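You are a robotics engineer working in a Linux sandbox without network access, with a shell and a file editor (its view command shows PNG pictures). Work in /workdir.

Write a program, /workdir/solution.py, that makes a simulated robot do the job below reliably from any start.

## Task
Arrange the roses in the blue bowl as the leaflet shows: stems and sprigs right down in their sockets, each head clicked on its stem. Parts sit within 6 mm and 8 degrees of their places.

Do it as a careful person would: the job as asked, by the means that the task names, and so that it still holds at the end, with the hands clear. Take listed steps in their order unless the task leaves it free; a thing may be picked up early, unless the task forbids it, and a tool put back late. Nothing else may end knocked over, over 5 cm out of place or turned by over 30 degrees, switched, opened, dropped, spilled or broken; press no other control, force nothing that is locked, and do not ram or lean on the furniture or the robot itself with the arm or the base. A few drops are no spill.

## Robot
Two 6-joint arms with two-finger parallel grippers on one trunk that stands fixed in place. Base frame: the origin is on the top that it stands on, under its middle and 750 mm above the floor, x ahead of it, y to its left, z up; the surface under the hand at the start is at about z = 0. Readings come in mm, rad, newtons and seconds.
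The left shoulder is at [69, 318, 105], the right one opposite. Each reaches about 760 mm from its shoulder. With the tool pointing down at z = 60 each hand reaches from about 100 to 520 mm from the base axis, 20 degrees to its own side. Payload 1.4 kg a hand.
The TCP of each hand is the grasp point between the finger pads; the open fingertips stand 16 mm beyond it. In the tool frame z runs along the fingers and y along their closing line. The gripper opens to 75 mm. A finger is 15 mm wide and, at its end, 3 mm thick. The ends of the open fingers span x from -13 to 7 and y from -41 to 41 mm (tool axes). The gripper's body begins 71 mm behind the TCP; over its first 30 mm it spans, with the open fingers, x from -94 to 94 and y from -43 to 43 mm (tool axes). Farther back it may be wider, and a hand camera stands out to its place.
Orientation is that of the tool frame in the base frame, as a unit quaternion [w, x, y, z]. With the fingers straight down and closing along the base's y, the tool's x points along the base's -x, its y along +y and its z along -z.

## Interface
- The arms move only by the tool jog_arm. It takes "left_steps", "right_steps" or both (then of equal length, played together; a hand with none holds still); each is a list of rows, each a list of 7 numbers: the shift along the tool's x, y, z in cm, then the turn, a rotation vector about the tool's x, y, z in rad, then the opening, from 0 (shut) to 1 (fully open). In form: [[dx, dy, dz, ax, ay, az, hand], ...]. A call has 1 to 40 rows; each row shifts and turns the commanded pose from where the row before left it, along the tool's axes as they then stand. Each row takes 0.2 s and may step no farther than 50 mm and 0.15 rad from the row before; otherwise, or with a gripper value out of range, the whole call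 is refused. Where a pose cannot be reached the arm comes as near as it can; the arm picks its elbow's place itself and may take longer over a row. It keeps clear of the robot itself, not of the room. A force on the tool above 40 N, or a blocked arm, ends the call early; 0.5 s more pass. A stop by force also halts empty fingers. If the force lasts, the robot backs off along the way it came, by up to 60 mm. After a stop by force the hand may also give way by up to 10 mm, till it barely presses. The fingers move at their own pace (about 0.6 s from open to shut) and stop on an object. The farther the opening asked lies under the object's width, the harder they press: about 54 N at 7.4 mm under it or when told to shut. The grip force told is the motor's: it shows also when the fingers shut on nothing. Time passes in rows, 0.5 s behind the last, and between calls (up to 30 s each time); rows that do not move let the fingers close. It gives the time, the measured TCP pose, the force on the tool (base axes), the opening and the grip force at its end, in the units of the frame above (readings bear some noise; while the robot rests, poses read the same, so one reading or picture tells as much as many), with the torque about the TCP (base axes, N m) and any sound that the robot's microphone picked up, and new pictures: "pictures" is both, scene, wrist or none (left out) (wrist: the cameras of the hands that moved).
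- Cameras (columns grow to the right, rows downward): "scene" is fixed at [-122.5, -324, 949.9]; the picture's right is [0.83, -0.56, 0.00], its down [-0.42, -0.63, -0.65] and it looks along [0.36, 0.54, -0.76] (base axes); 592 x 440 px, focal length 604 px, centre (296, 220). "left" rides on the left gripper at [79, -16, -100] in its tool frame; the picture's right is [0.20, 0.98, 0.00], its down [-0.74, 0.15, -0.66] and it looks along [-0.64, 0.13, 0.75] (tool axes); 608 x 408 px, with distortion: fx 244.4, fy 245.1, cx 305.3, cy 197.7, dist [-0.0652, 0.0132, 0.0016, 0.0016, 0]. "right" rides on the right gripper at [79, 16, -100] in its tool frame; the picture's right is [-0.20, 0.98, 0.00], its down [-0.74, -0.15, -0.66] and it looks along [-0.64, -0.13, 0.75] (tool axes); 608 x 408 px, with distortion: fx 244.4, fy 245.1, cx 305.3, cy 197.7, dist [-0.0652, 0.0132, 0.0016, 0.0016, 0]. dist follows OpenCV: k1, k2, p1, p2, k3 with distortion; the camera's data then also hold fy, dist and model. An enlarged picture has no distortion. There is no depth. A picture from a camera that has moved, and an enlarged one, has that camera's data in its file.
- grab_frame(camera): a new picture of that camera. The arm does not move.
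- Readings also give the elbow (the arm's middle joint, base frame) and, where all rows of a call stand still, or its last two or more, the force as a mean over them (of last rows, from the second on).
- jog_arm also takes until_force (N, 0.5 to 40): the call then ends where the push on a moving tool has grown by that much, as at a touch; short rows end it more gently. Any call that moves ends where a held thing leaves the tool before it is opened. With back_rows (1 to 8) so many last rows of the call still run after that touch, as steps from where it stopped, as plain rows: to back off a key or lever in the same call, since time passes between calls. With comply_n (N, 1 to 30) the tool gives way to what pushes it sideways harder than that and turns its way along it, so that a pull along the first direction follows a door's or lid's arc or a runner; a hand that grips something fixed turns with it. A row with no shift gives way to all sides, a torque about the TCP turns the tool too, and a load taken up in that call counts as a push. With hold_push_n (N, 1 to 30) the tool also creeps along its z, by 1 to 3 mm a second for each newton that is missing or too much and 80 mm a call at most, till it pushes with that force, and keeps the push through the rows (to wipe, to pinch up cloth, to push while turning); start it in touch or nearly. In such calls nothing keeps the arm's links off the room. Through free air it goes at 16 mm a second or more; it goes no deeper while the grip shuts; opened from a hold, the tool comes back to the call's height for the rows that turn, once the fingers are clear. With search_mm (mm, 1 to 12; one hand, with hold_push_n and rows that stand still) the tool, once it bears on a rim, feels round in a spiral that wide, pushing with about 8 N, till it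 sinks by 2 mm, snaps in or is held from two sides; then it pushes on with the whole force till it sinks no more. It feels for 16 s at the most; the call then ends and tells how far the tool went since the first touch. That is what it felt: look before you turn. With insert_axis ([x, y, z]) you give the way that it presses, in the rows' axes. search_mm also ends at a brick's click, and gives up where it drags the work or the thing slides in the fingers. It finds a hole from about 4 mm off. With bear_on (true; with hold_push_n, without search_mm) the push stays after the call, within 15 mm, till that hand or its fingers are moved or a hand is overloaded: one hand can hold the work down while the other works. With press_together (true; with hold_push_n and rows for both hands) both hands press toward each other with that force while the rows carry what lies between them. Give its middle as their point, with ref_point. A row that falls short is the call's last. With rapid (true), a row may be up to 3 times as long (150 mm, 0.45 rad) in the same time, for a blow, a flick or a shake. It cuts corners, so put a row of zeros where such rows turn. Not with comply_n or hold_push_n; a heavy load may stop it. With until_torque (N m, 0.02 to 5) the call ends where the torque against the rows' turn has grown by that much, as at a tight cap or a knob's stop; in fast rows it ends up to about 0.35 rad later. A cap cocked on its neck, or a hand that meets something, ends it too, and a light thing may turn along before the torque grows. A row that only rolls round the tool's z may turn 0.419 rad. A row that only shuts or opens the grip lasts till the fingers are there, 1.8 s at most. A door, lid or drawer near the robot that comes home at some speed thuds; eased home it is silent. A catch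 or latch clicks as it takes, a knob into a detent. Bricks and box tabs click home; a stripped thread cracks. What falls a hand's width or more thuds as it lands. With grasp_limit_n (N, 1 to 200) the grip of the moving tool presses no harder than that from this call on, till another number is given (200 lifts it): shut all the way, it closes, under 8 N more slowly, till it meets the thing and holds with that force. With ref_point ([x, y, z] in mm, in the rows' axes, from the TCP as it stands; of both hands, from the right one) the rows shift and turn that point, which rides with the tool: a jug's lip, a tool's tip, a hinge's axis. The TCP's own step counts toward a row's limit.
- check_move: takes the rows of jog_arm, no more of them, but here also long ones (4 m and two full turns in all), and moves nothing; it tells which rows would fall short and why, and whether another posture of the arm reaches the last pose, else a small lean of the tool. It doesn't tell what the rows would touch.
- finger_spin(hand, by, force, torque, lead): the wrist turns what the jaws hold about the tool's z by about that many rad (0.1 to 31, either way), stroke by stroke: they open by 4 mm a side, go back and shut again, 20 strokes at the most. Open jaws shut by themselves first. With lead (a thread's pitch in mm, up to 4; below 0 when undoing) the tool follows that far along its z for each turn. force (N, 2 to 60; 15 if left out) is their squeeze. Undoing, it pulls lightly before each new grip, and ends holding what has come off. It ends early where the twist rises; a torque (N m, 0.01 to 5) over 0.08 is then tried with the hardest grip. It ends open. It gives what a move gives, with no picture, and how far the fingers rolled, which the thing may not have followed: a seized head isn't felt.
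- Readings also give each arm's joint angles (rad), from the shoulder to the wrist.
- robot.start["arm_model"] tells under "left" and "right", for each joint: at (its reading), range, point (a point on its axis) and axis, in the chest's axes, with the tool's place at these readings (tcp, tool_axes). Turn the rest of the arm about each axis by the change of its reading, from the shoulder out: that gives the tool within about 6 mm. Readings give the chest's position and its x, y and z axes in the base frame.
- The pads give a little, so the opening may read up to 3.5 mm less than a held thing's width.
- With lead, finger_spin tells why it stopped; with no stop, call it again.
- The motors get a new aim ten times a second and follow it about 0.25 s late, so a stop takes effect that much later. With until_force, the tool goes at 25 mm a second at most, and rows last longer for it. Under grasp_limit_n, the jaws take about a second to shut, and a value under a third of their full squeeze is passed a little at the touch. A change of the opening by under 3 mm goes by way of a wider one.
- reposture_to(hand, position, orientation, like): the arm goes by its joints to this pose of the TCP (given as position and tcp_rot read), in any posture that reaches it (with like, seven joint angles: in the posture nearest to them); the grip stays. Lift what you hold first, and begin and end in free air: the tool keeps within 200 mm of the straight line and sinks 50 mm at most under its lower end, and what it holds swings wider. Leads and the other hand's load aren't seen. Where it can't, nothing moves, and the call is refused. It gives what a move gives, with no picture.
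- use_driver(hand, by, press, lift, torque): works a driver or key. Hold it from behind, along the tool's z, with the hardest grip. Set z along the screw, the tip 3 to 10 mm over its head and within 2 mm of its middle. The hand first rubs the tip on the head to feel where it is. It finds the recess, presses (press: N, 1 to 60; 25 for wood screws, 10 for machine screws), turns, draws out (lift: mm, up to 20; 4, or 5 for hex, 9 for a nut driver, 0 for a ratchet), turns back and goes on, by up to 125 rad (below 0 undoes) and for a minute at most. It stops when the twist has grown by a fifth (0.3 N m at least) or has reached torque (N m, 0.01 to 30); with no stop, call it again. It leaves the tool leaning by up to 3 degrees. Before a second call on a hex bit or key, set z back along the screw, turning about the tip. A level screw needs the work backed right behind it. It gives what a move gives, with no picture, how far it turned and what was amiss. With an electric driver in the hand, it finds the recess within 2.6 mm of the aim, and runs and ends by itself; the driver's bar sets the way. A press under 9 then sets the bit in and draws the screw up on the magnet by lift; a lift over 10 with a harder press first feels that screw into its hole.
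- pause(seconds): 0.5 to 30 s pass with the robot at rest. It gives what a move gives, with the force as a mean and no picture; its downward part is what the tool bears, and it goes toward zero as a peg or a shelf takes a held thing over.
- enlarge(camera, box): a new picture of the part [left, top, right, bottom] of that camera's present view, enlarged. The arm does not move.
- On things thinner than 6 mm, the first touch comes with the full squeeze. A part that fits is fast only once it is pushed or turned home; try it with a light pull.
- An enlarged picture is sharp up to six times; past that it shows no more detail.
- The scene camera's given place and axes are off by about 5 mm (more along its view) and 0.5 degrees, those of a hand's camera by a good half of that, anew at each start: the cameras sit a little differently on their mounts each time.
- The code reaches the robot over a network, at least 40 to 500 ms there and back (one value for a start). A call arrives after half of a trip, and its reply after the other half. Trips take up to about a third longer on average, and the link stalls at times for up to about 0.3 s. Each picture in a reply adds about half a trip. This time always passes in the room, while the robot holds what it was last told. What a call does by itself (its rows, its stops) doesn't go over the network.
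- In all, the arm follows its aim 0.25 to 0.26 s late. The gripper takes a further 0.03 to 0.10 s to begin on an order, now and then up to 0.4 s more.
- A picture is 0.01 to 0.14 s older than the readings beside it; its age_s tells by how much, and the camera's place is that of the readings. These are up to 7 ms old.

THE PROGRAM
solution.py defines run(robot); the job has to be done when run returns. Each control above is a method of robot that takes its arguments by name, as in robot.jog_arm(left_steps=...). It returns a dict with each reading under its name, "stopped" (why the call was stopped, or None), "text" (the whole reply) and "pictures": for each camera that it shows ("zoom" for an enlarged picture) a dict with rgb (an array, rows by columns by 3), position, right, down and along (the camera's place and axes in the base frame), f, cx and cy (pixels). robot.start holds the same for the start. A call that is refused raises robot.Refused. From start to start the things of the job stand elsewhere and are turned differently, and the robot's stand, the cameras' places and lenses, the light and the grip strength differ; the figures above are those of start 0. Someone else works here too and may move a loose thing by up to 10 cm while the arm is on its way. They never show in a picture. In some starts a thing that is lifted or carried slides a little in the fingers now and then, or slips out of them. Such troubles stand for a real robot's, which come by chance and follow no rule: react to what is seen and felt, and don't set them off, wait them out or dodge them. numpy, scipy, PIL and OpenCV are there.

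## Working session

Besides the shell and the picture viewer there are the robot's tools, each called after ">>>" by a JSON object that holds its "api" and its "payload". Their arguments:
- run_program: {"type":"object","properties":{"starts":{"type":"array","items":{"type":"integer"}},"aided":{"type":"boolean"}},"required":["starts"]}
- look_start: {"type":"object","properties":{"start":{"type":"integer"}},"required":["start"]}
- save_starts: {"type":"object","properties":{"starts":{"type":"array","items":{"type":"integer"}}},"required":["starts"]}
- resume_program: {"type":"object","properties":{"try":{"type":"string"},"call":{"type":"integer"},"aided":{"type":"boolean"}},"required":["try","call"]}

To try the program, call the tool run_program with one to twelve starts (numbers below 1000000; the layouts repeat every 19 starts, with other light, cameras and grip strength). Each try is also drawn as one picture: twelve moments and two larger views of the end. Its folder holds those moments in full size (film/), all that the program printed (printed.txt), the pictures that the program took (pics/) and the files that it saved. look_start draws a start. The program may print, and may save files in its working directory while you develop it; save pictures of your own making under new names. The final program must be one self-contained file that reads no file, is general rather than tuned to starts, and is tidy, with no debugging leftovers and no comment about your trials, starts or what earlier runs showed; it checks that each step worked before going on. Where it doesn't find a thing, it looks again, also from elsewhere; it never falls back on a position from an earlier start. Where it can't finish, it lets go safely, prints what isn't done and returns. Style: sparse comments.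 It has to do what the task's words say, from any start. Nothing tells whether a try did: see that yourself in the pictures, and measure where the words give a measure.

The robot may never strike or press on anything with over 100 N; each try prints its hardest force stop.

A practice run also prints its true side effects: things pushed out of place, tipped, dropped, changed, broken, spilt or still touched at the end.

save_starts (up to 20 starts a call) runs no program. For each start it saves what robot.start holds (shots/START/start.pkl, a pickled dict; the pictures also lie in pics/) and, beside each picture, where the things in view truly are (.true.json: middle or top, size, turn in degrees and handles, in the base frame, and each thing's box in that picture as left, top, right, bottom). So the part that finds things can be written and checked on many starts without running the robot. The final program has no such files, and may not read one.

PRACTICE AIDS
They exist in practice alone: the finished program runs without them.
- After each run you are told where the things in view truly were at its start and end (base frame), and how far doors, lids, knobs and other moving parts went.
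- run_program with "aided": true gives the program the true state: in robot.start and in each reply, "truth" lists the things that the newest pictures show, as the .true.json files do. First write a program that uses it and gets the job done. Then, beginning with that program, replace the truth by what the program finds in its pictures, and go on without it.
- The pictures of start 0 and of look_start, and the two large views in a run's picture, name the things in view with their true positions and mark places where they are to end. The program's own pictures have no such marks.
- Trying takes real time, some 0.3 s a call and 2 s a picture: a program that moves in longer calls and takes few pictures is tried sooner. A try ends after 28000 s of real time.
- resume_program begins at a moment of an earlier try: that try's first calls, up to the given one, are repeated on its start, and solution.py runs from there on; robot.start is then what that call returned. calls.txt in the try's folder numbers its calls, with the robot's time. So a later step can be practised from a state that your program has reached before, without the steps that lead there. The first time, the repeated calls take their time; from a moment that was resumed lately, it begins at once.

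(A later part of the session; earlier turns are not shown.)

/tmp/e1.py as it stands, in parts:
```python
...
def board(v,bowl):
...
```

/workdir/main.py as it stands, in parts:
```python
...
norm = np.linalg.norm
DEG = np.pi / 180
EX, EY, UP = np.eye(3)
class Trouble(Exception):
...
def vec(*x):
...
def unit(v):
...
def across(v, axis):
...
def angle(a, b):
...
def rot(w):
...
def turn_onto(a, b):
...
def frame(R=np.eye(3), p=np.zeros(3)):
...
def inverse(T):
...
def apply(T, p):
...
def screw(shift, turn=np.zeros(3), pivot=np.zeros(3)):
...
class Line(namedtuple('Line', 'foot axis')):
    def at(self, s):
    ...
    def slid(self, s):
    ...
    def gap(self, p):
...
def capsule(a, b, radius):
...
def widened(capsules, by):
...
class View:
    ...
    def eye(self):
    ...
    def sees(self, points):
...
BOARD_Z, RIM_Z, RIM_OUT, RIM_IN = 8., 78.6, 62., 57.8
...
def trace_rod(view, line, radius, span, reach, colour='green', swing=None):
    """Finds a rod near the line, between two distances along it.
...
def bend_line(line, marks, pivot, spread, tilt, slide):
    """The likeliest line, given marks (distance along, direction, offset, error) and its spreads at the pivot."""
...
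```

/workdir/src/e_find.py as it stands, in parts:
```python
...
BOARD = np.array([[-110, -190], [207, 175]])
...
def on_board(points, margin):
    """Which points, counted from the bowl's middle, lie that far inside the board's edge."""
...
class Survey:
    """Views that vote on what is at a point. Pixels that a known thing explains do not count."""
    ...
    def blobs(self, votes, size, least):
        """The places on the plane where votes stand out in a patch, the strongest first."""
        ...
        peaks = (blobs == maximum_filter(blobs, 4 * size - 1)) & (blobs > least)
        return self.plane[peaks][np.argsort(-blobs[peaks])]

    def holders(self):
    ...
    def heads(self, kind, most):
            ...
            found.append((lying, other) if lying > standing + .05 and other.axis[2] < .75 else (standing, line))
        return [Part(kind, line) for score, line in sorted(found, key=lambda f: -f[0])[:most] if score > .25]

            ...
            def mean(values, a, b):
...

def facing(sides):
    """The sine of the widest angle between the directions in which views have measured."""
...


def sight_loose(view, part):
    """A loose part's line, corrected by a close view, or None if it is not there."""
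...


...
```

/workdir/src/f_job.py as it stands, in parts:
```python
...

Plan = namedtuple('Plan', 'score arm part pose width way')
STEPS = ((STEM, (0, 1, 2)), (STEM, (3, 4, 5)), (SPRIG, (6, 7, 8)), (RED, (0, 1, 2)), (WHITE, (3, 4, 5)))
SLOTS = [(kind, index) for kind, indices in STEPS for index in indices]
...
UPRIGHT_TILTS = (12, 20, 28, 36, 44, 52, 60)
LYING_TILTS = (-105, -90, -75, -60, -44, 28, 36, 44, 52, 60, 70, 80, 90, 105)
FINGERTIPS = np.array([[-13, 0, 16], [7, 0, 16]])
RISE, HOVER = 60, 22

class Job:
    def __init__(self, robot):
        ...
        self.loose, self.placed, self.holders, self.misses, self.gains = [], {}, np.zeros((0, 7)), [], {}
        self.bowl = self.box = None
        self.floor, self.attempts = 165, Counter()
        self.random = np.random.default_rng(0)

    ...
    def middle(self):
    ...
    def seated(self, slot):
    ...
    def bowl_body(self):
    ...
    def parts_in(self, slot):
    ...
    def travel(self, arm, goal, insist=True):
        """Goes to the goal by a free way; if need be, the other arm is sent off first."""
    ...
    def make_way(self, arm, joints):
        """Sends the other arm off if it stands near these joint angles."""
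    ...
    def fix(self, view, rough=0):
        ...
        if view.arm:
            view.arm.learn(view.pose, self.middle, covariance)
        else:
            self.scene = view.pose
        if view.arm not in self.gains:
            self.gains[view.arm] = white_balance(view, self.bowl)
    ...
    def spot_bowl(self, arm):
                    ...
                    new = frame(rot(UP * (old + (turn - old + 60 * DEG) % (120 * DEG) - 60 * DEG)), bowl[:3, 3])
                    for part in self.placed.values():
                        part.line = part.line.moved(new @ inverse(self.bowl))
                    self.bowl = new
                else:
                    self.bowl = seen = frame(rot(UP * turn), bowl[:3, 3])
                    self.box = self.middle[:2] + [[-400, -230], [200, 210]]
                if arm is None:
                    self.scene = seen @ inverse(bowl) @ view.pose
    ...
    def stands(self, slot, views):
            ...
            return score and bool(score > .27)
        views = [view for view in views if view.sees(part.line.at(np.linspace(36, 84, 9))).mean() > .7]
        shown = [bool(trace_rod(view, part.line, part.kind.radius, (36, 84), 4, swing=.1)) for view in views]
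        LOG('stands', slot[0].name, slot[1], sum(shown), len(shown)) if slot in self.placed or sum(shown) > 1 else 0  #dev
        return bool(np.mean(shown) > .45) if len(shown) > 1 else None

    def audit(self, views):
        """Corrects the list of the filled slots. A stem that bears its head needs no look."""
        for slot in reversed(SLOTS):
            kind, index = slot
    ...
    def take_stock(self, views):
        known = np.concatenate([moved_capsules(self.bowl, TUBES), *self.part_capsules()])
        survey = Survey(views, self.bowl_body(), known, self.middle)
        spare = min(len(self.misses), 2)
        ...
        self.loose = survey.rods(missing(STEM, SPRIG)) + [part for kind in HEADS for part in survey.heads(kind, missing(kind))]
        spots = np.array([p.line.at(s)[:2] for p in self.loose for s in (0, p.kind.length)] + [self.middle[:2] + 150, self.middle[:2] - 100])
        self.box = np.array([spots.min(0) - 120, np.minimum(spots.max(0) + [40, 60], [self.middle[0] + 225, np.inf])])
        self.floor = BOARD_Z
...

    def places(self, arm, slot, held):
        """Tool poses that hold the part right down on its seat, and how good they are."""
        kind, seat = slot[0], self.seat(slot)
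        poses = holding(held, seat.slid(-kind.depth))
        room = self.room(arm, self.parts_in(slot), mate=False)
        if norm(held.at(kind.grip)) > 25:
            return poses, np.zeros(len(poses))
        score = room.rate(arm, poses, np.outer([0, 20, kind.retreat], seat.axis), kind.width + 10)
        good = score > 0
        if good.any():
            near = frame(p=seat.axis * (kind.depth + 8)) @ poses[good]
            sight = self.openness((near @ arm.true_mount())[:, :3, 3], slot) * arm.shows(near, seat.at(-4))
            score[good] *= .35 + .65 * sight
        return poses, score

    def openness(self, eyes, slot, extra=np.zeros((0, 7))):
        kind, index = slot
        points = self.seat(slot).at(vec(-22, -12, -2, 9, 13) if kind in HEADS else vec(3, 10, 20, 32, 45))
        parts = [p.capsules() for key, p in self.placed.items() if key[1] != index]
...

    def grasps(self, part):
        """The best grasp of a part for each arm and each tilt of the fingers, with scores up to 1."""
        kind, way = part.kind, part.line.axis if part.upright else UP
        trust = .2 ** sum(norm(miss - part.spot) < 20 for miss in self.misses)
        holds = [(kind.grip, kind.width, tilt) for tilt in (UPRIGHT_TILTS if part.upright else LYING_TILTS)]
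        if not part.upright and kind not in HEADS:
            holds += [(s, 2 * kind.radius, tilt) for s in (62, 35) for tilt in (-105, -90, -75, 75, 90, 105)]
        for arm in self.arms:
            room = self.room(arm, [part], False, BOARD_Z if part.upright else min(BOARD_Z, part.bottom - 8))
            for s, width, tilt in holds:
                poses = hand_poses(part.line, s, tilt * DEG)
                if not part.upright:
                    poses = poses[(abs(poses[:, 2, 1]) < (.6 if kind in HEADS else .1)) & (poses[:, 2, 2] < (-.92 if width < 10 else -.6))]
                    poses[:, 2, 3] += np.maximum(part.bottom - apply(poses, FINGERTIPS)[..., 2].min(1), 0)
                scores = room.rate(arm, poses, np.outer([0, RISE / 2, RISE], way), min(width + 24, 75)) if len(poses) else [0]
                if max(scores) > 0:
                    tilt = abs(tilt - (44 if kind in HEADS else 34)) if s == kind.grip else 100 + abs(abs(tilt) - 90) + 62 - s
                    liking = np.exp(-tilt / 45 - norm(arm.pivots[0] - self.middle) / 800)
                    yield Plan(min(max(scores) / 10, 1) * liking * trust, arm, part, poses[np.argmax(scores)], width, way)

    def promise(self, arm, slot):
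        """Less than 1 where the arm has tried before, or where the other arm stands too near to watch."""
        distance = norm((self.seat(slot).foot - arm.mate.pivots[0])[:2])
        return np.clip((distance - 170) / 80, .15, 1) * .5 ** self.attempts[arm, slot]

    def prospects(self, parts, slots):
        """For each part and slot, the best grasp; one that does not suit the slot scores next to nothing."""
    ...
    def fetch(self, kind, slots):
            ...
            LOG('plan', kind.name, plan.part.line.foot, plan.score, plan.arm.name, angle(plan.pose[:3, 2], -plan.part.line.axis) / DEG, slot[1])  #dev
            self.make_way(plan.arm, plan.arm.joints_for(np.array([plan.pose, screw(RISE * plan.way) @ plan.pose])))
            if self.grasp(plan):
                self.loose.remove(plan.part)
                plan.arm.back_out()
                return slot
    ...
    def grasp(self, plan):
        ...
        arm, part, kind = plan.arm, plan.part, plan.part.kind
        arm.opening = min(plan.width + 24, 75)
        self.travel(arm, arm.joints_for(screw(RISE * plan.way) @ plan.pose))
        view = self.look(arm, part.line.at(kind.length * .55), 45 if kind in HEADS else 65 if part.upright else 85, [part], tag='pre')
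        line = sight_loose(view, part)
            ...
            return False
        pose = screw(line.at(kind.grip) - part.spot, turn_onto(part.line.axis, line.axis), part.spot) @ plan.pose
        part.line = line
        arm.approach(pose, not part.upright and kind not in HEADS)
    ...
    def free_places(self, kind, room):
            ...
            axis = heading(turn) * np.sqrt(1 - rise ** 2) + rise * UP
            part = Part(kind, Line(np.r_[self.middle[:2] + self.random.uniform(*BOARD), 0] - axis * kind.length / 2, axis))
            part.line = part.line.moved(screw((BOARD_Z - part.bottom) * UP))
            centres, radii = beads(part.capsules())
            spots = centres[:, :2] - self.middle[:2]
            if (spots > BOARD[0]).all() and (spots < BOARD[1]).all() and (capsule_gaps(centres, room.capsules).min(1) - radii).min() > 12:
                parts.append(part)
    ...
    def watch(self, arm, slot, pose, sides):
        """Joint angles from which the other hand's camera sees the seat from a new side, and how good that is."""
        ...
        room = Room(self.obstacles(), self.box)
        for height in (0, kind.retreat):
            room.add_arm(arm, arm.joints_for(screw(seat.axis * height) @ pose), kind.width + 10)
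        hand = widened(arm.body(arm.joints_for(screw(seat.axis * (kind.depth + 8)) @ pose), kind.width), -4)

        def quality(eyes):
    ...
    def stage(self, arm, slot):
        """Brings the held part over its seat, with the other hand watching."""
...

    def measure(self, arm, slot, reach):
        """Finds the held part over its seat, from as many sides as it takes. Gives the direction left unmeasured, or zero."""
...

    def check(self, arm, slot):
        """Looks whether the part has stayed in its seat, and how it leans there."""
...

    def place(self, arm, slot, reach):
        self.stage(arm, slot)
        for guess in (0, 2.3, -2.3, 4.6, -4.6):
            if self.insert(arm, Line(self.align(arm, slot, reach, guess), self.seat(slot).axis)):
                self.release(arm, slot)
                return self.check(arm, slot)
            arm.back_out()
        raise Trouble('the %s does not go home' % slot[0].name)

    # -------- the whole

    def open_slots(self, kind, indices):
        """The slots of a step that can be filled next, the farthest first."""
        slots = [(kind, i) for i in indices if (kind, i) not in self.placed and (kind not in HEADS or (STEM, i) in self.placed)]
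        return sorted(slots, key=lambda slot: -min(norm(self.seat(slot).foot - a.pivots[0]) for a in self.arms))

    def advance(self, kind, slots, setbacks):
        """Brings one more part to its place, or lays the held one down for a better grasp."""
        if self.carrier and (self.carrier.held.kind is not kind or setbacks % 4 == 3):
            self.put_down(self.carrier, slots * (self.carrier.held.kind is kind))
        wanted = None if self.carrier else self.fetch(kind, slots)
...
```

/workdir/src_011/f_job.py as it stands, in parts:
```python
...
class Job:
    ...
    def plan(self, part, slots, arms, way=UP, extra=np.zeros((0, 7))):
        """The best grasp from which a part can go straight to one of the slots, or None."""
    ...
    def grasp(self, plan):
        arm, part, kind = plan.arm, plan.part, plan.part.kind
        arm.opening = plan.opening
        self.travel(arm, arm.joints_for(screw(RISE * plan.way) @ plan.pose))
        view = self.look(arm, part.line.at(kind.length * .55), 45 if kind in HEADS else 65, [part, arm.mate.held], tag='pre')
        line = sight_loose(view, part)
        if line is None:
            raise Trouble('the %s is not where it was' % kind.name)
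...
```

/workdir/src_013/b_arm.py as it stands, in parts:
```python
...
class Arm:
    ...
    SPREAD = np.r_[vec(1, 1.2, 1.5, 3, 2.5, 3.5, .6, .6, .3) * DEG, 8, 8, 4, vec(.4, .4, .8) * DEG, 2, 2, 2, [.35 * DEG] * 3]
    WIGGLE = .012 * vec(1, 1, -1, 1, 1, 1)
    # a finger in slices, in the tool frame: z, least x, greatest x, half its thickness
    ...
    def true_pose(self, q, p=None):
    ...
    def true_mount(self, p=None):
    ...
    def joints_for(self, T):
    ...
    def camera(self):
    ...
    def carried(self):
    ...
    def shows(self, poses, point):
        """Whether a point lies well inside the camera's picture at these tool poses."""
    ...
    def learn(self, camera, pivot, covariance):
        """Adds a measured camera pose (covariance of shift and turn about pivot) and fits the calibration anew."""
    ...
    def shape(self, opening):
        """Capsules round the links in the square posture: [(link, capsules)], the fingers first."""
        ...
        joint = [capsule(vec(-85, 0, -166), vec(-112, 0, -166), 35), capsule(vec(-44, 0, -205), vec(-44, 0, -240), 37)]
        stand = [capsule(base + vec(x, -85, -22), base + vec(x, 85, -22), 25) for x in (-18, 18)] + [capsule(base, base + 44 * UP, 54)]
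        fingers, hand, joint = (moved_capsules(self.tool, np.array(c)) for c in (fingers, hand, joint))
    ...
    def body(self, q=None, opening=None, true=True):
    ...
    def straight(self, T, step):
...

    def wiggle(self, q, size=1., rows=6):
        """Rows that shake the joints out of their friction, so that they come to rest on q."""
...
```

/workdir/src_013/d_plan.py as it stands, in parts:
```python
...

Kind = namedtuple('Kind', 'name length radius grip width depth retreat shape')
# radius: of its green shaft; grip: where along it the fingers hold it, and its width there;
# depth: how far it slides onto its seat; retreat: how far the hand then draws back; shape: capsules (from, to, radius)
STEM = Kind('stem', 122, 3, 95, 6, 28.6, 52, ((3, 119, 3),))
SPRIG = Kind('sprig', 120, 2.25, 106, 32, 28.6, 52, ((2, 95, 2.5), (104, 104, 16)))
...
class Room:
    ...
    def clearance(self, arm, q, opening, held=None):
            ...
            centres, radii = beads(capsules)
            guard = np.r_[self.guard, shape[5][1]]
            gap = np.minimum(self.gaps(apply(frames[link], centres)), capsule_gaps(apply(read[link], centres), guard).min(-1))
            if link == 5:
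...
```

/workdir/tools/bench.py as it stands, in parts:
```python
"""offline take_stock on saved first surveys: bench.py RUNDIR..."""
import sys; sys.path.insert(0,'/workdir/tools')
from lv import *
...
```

View /tmp/a.png

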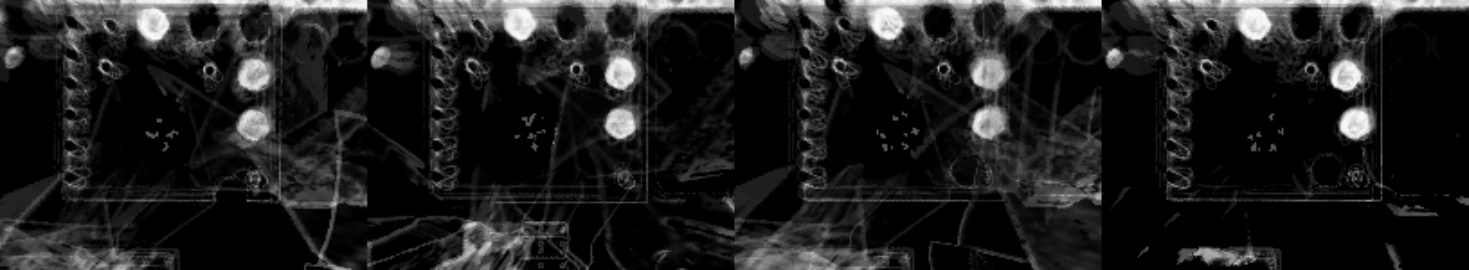

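```bash
cd /workdir && cat > /tmp/e.py <<'E'
import sys; sys.path.insert(0,'/workdir/tools')
from ed import sub
sub('src/e_find.py',
'''        return self.plane[peaks][np.argsort(-blobs[peaks])]
''','''        peaks &= self.plane[..., 0] < self.middle[0] + BOARD[1, 0] + 2
        return self.plane[peaks][np.argsort(-blobs[peaks])]
''',
'''[:most] if score > .25]''','''[:most] if score > (.36 if kind is RED else .28)]''')

sub('src/b_arm.py',
'''    WIGGLE =''','''    STIFFNESS = vec(80, 80, 80, 10, 10, 10) * 1e3  # N mm / rad
    WIGGLE =''',
'''capsule(base, base + 44 * UP, 54)]''','''capsule(base, base + 44 * UP, 58)]''',
'''    def wiggle(self''','''    def bearing(self, q, point, force):
        """The command under which the soft arm, held up at q, presses with this force at this point."""
        T = self.true_pose(q + np.r_[np.zeros((1, 6)), 1e-5 * np.eye(6)])
        spots = apply(T @ inverse(T[0]), point[None])[:, 0]
        return q + (spots[1:] - spots[0]) / 1e-5 @ force / self.STIFFNESS

    def wiggle(self''')

sub('src/d_plan.py',
'''            guard = np.r_[self.guard, shape[5][1]]
''','''            guard = np.r_[self.guard, widened(shape[5][1], 6)]
''')

sub('src/f_job.py',
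'''        self.bowl = self.box = None
        self.floor, self.attempts = 165, Counter()
''','''        self.bowl = self.box = self.board = None
        self.floor, self.attempts, self.flops = 165, Counter(), []
''',
'''            view.arm.learn(view.pose, self.middle, covariance)
        else:
            self.scene = view.pose
''','''            view.arm.learn(view.pose, self.middle, covariance)
''',
'''                    for part in self.placed.values():
                        part.line = part.line.moved(new @ inverse(self.bowl))
                    self.bowl = new
''','''                    self.bowl = new
                    for slot in filter(self.placed.get, SLOTS):
                        self.placed[slot] = self.seated(slot)
''',
'''                    self.box = self.middle[:2] + [[-400, -230], [200, 210]]
''','''                    self.board, self.box = self.middle, self.middle[:2] + [[-400, -230], [200, 210]]
''',
('''        views = [view for view in views if view.sees(part.line.at(np.linspace(36''','''    def audit'''),
'''        views = [view for view in views if view.sees(part.line.at(np.linspace(36, 84, 9))).mean() > .7
                 and abs(unit(view.eye - part.spot) @ part.line.axis) < .8]
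        shown = sum(bool(trace_rod(view, part.line, part.kind.radius, (36, 84), 5, swing=.1)) for view in views)
        LOG('stands', slot[0].name, slot[1], shown, len(views)) if slot in self.placed or shown > 1 else 0  #dev
        enough = max(1, .25 * len(views)) if slot in self.placed else max(2, .6 * len(views))
        return shown >= enough or (False if len(views) > 1 else None)

''',
'survey = Survey(views, self.bowl_body(), known, self.middle)','survey = Survey(views, self.bowl_body(), known, self.board)',
'[self.middle[:2] + 150, self.middle[:2] - 100])','[self.board[:2] + 150, self.board[:2] - 100])',
'[self.middle[0] + 225, np.inf]','[self.board[0] + 225, np.inf]',
('''    def places(self''','''    def openness('''),
'''    def places(self, arm, slot, held):
        """Tool poses that hold the part right down on its seat, and how good they are."""
        kind, seat = slot[0], self.seat(slot)
        poses = holding(held, seat.slid(-kind.depth))
        hold = -held.foot @ held.axis
        if hold < kind.depth + 10:
            return poses, np.zeros(len(poses))
        room, opening = self.room(arm, self.parts_in(slot), mate=False), kind.girth(hold) + 10
        score = room.rate(arm, poses, [0 * UP, 20 * seat.axis, withdrawal(kind, seat, poses)], opening)
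        good = score > 0
        if good.any():
            near = frame(p=seat.axis * (kind.depth + 8)) @ poses[good]
            score[good] = np.minimum(score[good], room.rate(arm, near, [0 * UP, (HOVER - 8) * seat.axis], opening))
            sight = self.openness((near @ arm.true_mount())[:, :3, 3], slot) * arm.shows(near, seat.at(-4))
            score[good] *= .35 + .65 * sight
        return poses, score

''',
('''    def grasps(self''','''    def promise('''),
'''    def grasps(self, part):
        """The best grasp of a part for each arm, place along it and tilt of the fingers, with scores up to 1."""
        kind, way = part.kind, part.line.axis if part.upright else UP
        trust = .2 ** sum(norm(miss - part.spot) < 20 for miss in self.misses)
        holds = [(kind.grip, tilt) for tilt in (UPRIGHT_TILTS if part.upright else LYING_TILTS)]
        if not part.upright and kind not in HEADS:
            holds += product((76, 66, 57, 49, 42, 28, 14), (-110, -100, -90, -75, 75, 90, 100, 110))
        for arm in self.arms:
            room = self.room(arm, [part], False, BOARD_Z if part.upright else min(BOARD_Z, part.bottom - 8))
            flops = np.array([plan.pose for plan in self.flops if plan.arm is arm]).reshape(-1, 4, 4)
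            for s, tilt in holds:
                poses, width = hand_poses(part.line, s, tilt * DEG), kind.girth(s)
                opening = min(width + (24 if part.upright or width > 10 else 14), 75)
                if not part.upright:
                    poses = poses[(abs(poses[:, 2, 1]) < (.6 if kind in HEADS else .14)) & (poses[:, 2, 2] < (-.92 if width < 10 else -.6))]
                    poses[:, 2, 3] += np.maximum(part.bottom - apply(poses, FINGERTIPS)[..., 2].min(1), 0)
                if len(poses):
                    scores = np.minimum(room.rate(arm, poses, np.outer([0, RISE / 2, RISE], way), opening) / 10, 1 + 0 * s)
                    unlike = norm((poses[:, None] - flops) * [1, 1, 1, .02], axis=(2, 3))
                    scores *= np.prod(1 - .95 * np.exp(-(unlike / .6) ** 2), axis=1)
                    awkward = abs(tilt - (44 if kind in HEADS else 34)) if s == kind.grip else 70 + abs(abs(tilt) - 90) + (76 - s) / 2
                    liking = np.exp(-awkward / 45 - norm(arm.pivots[0] - self.middle) / 800)
                    if scores.max() > 0:
                        yield Plan(scores.max() * liking * trust, arm, part, poses[scores.argmax()], width, opening, way)

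''',
"'score arm part pose width way'","'score arm part pose width opening way'",
'''            self.make_way(plan.arm, plan.arm''','''            self.flops.append(plan)
            self.make_way(plan.arm, plan.arm''',
'''                self.loose.remove(plan.part)
''','''                self.flops.pop()
                self.loose.remove(plan.part)
''',
'''        arm.opening = min(plan.width + 24, 75)
        self.travel(arm, arm.joints_for(screw(RISE * plan.way) @ plan.pose))
''','''        arm.opening = plan.opening
        self.travel(arm, arm.joints_for(screw(RISE * plan.way) @ plan.pose))
        if part.upright and not arm.shows(arm.pose, part.line.at(kind.length * .45)):
            arm.shift(-RISE / 2 * plan.way)
''',
'''        pose = screw(line.at(kind.grip) - part.spot, turn_onto(part.line.axis, line.axis), part.spot) @ plan.pose
''','''        pivot = part.line.at((plan.pose[:3, 3] - part.line.foot) @ part.line.axis)
        pose = screw(across(line.foot - pivot, line.axis) if kind not in HEADS and not part.upright else line.foot - part.line.foot,
                     turn_onto(part.line.axis, line.axis), pivot) @ plan.pose
''',
'''self.middle[:2] + self.random.uniform(*BOARD), 0]''','''self.board[:2] + self.random.uniform(*BOARD), 0]''',
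'''            spots = centres[:, :2] - self.middle[:2]
            if (spots > BOARD[0]).all() and (spots < BOARD[1]).all() and (capsule_gaps''','''            if on_board(centres - self.board, 30 + radii[:, None]).all() and (capsule_gaps''',
'''        for height in (0, kind.retreat):
            room.add_arm(arm, arm.joints_for(screw(seat.axis * height) @ pose), kind.width + 10)
        hand = widened(arm.body(arm.joints_for(screw(seat.axis * (kind.depth + 8)) @ pose), kind.width), -4)
''','''        for shift in (0 * UP, (kind.depth + HOVER) * seat.axis, withdrawal(kind, seat, pose)):
            room.add_arm(arm, arm.joints_for(screw(shift) @ pose), arm.width + 10)
        hand = widened(arm.body(arm.joints_for(screw(seat.axis * (kind.depth + 8)) @ pose)), -4)
''',
('''    def measure(self''','''    def check('''),
'''    def measure(self, arm, slot, reach, tolerance):
        """Finds the held part over its seat, from as many sides as it takes. Gives its error in the vaguest direction."""
        kind, seat = slot[0], self.seat(slot)
        marks, tops, known = [], [], np.eye(3) / 9 + 1e3 * np.outer(seat.axis, seat.axis)
        sides = [unit(np.cross(seat.axis, arm.mate.camera[:3, 3] - seat.foot))]
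        for turn, looker in enumerate((arm, arm.mate, None, arm.mate, arm.mate)):
            if turn > 2:
                worth, q = self.watch(arm, slot, screw(-seat.axis * (kind.depth + 8)) @ arm.pose, sides)
                if worth < .8 or norm(q - looker.q) < .08 or not self.travel(looker, q, False):
                    break
                sides.append(unit(np.cross(seat.axis, looker.camera[:3, 3] - seat.foot)))
            found, top = self.sight(looker, arm, slot, reach)
            LOG('  sight', turn, [(round(m[0]), round(float(m[2]), 2)) for m in found], [(round(m[0]), round(float(m[2]), 2)) for m in top])  #dev
            if found:
                (a, side, _, _), b = found[0], found[1][0]
                error = np.hypot(.15 * np.hypot(a, b) / (b - a), .15 if looker else .35)
                marks += [(*mark[:3], mark[3] * (1 if looker else 2)) for mark in found]
                tops += [(*mark[:3], mark[3] * (1 if looker else 2)) for mark in top]
                known += np.outer(side, side) / error ** 2
                values, directions = np.linalg.eigh(known)
                vague, sides = directions[:, 0] / np.sqrt(values[0]), [directions[:, 1]]
                if norm(vague) < tolerance:
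                    break
        if not marks:
            raise Trouble('the %s does not show over its seat' % kind.name)
        if tops:
            stem = self.placed[STEM, slot[1]]
            stem.line = bend_line(stem.line, tops, 10, 3, .04, 2)
        hold = -arm.held.line.foot @ arm.held.line.axis
        arm.held.line = bend_line(arm.carried.line, marks, hold, 3, arm.held.doubt, 3).moved(inverse(arm.pose))
        arm.held.doubt = .02 if norm(vague) < 1 else arm.held.doubt
        return vague

    def hover(self, arm, seat):
        """Sets the held part's foot just over a seat."""
        line = arm.carried.line
        arm.settle(screw(seat.at(7) - line.foot, turn_onto(line.axis, seat.axis), line.foot) @ arm.pose)
        arm.way_out = arm.joints_for(screw(seat.axis * (HOVER - 7)) @ arm.pose)

    def align(self, arm, slot, reach, tolerance):
        """Measures and corrects till the held part lies over its seat. Gives the error that may be left."""
        for attempt in range(5):
            vague = self.measure(arm, slot, 5 if attempt else reach, tolerance if attempt else 1.2)
            line, seat = arm.carried.line, self.seat(slot)
            miss, slant, height = seat.gap(line.foot), angle(line.axis, seat.axis), (line.foot - seat.foot) @ seat.axis
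            LOG('align', across(line.foot - seat.foot, seat.axis), 'slant %.1f height %.1f' % (slant / DEG, height), arm.held.spot, arm.held.line.axis, norm(vague))  #dev
            if attempt and miss < 3.5 and slant < 4 * DEG and height < 12:
                return vague
            self.hover(arm, seat)
        raise Trouble('the %s does not come to lie over its seat' % slot[0].name)

    def push(self, arm, seat, depth, force=0., shake=0.):
        """Sends the held part's foot to that depth, pressing along the seat with that force. Gives the depth reached."""
        pose = screw(0, turn_onto(arm.carried.line.axis, seat.axis)) @ arm.pose
        pose = screw(seat.at(-depth) - arm.held.line.moved(pose).foot) @ pose
        goal = arm.bearing(arm.straight(pose, 50)[-1], seat.at(-depth), -force * seat.axis)
        arm.play(arm.between(arm.aim, goal, .06) + (arm.wiggle(goal, shake) if shake else []))
        reached = (seat.foot - arm.carried.line.foot) @ seat.axis
        LOG('push', depth, force, shake, 'reached %.1f' % reached, across(arm.carried.line.foot - seat.foot, seat.axis), arm.force, arm.width, arm.heard)  #dev
        return reached

    def insert(self, arm, seat):
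        """Pushes the held part home. Tells whether it went home, and whether it went in at all."""
        kind = arm.held.kind
        if seat.gap(arm.carried.line.foot) > 1 or angle(arm.carried.line.axis, seat.axis) > 2 * DEG or arm.heard:
            self.hover(arm, seat)
        entry = 8 if kind in HEADS else 12
        reached = self.push(arm, seat, entry)
        if reached < entry - 3.5:
            reached = self.push(arm, seat, entry, shake=.7)
        if reached < entry - 4.5:
            return False, False
        if kind not in HEADS:
            reached = self.push(arm, seat, kind.depth)
        for force, shake in ((3, 0), (5, .5), (8, .7)):
            if reached < kind.depth + 5 and seat.gap(arm.carried.line.foot) < 6:
                reached = self.push(arm, seat, min(reached + 1, kind.depth), force, shake)
                if 'snap' in arm.heard if kind in HEADS else reached > kind.depth - 3:
                    return True, True
        return False, reached < kind.depth + 5

    def release(self, arm, slot):
        arm.play(arm.straight(arm.pose, 5))
        arm.grip(arm.width + 11)
        arm.held = None
        self.placed[slot] = self.seated(slot)
        pose = arm.true_pose(arm.aim)
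        arm.way_out = arm.joints_for(screw(withdrawal(slot[0], self.seat(slot), pose)) @ pose)
        arm.back_out()

''',
('''    def place(self''','''    # -------- the whole'''),
'''    def place(self, arm, slot, reach):
        """Tries the measured spot, then spots round it or, if the part goes in but sticks, other slants."""
        self.stage(arm, slot)
        arm.held.doubt = max(arm.held.doubt, .06)
        for tolerance in (.55, .35):
            vague = self.align(arm, slot, reach, tolerance)
            seat, arm.heard = self.seat(slot), ''
            step, aside = unit(vague) * np.clip(norm(vague) * 2.5, 1.5, 2.4), np.cross(seat.axis, unit(vague))
            offsets = [0 * step, step, -step, 1.5 * aside, -1.5 * aside, 2 * step, -2 * step]
            slants = [k * arm.pose[:3, 1] * (5 if slot[0] in HEADS else 2) * DEG for k in (0, 1, -1)]
            while offsets and slants:
                home, entered = self.insert(arm, Line(seat.foot + offsets[0], rot(slants[0]) @ seat.axis))
                if home:
                    self.release(arm, slot)
                    return self.check(arm, slot)
                (slants if entered else offsets).pop(0)
            self.hover(arm, seat)
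        raise Trouble('the %s does not go home' % slot[0].name)

''',
'''class Job:''','''def withdrawal(kind, seat, poses):
    """The shift that takes the opened fingers off a seated part: along it or, if they lie across it, straight back."""
    back = -poses[..., :3, 2]
    return np.where((back @ seat.axis)[..., None] > .42, kind.retreat * seat.axis, 42 * back)


class Job:''')
sub('src/d_plan.py',
('''Kind = namedtuple''','''STEM = Kind'''),
'''class Kind(namedtuple('Kind', 'name length radius grip width depth retreat shape')):
    """radius: of its green shaft; grip: where along it the fingers like to hold it, and its width there; depth: how far
    it slides onto its seat; retreat: how far the hand then draws back; shape: capsules (from, to, radius)."""

    def girth(self, s):
        return self.width if s > self.grip - 18 else 2 * self.radius


''')
sub('src/e_find.py',
('''def facing(''','''def sight_loose'''),'')
E
python3 /tmp/e.py; ./build.sh; cat tools/stub.py; cat /tmp/dr.sh
```

```text
import sys,os,shutil; sys.path.insert(0,'/workdir'); DRY=os.environ.get('DRY','/tmp/dry'); shutil.rmtree(DRY,True); os.makedirs(DRY); os.chdir(DRY)
import pickle,json,runpy,numpy as np,main as M,harness as H
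from main import *
class Stub:
    class Refused(Exception): pass
    def __init__(s,n):
        s.start=pickle.load(open(f'/workdir/shots/{n}/start.pkl','rb')); s.start['truth']=json.load(open(f'/workdir/shots/{n}/pics/000_scene.true.json'))['things']
        s.a={h:M.Arm(s,h) for h in('left','right')}; s.T={h:a.fk(a.q) for h,a in s.a.items()}; s.r=dict(s.start); s.r['text']='clock: 0'; s.r['heard']='snap'; s.w={}
    def jog_arm(s,**k):
        for h,a in s.a.items():
            for row in k.get(h+'_steps',[]):
                row=np.array(row); assert M.norm(row[:3])<=5 and M.norm(row[3:6])<=.15,row; s.T[h]=s.T[h]@M.frame(M.rot(row[3:6]),row[:3]*10); s.r[h+'_gripper_width']=row[6]*75 if row[6] else s.w[h]; s.r['clock']+=.2
            q=np.zeros(7); q[a.JOINTS]=a.ik(s.T[h])*a.sign+a.SQUARE; s.r[h+'_joint angles']=q; s.r[h+'_position']=s.T[h][:3,3]
        s.r['clock']+=.7
        return dict(s.r)
    def check_move(s,**k): return {'text':'every row is in reach'}
    def enlarge(s,camera,box): return {'pictures':{'zoom':s.start['pictures'][camera]}}
st=Stub(int(sys.argv[1]))
def fix(self,view,rough=0):
    if view.arm: view.arm.fixes.append(0)
    return True
Job.fix=fix
def marks(v,l): 
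    side=unit(np.cross(l.axis,v.eye-l.foot)); return [(0,side,0,.2),(50,side,0,.2)]
M.sight_foot=lambda v,p,r:marks(v,p.line); M.sight_stem=marks; M.sight_loose=lambda v,p:p.line; M.peg_first=lambda *a:False; M.SAVE=lambda *a:0
Job.check=lambda j,a,slot:M.LOG('seated',slot[0].name,slot[1]); Job.audit=lambda *a:None
T=st.start['truth']; stm=[t['centre'] for t in T if t['name']=='rose stem']; B=vec(min(x[0] for x in stm)+75,stm[0][1]-155,0)
def fb(self):
    if self.bowl is None: self.bowl=frame(p=B); self.box=self.middle[:2] + [[-400, -230], [200, 210]]
Job.find_bowl=fb
LYING=eval(sys.argv[2]) if len(sys.argv)>2 else {}
class FS:
    def __init__(s,*a): pass
    def rods(s,n):
        out=[]
        for t in T:
            k={'rose stem':STEM,'green sprig':SPRIG,'red rose head':RED,'white rose head':WHITE}.get(t['name'])
            if k: out.append(Part(k,Line(vec(*t['centre'])-UP*k.length/2,UP)))
        for i,(f,a) in LYING.items(): out[i].line=Line(B+f,unit(vec(*a)))
        return out
    def heads(s,*a): return []
M.Survey=FS
g=Job.grasp
def gr(self,plan): st.w[plan.arm.name]=plan.width; return g(self,plan)
Job.grasp=gr
runpy.run_path('/workdir/solution.py')['run'](st)
#!/bin/bash
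# dr.sh tag n [lying]
export DRY=/tmp/dry_$1; python3 /workdir/tools/stub.py $2 "${3:-{\}}" > /tmp/dry_$1.txt 2>&1
echo "== $1 $2: $(grep -c seated $DRY/out.txt) seated; $(tail -1 $DRY/out.txt | cut -d']' -f1); low: $(grep ' plan ' $DRY/out.txt | awk '$(NF-3)<0.12{printf "%s%s/%s%s:%s ",$5,$NF,substr($(NF-2),1,1),int($(NF-1)),$(NF-3)}') w: $(grep ' stage ' $DRY/out.txt | awk '$NF<2.5{printf "%s:%s ",$5,$NF}')"
grep -E 'TROUBLE|put down|Error' $DRY/out.txt | cut -c1-160 | head -8
```

```bash
cd /workdir && ls && wc -l src/*.py && cat build.sh && cat /tmp/dr.sh
```

```text
__pycache__
bowlfit.pkl
bowlfit.py
build.sh
dev.py
exp.py
final.py
harness.py
kin.py
kinfit.py
main.py
pics
runs
shots
sol_dev.py
solution.py
src
src_011
src_013
start0
tools
vis.py
  152 src/a_base.py
  260 src/b_arm.py
  370 src/c_view.py
  195 src/d_plan.py
  204 src/e_find.py
  688 src/f_job.py
 1869 total
#!/bin/sh
cd /workdir; cat src/[a-z]_*.py > main.py; grep -v '#dev$' main.py > final.py
#!/bin/bash
# dr.sh tag n [lying]
export DRY=/tmp/dry_$1; python3 /workdir/tools/stub.py $2 "${3:-{\}}" > /tmp/dry_$1.txt 2>&1
echo "== $1 $2: $(grep -c seated $DRY/out.txt) seated; $(tail -1 $DRY/out.txt | cut -d']' -f1); low: $(grep ' plan ' $DRY/out.txt | awk '$(NF-3)<0.12{printf "%s%s/%s%s:%s ",$5,$NF,substr($(NF-2),1,1),int($(NF-1)),$(NF-3)}') w: $(grep ' stage ' $DRY/out.txt | awk '$NF<2.5{printf "%s:%s ",$5,$NF}')"
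grep -E 'TROUBLE|put down|Error' $DRY/out.txt | cut -c1-160 | head -8
```

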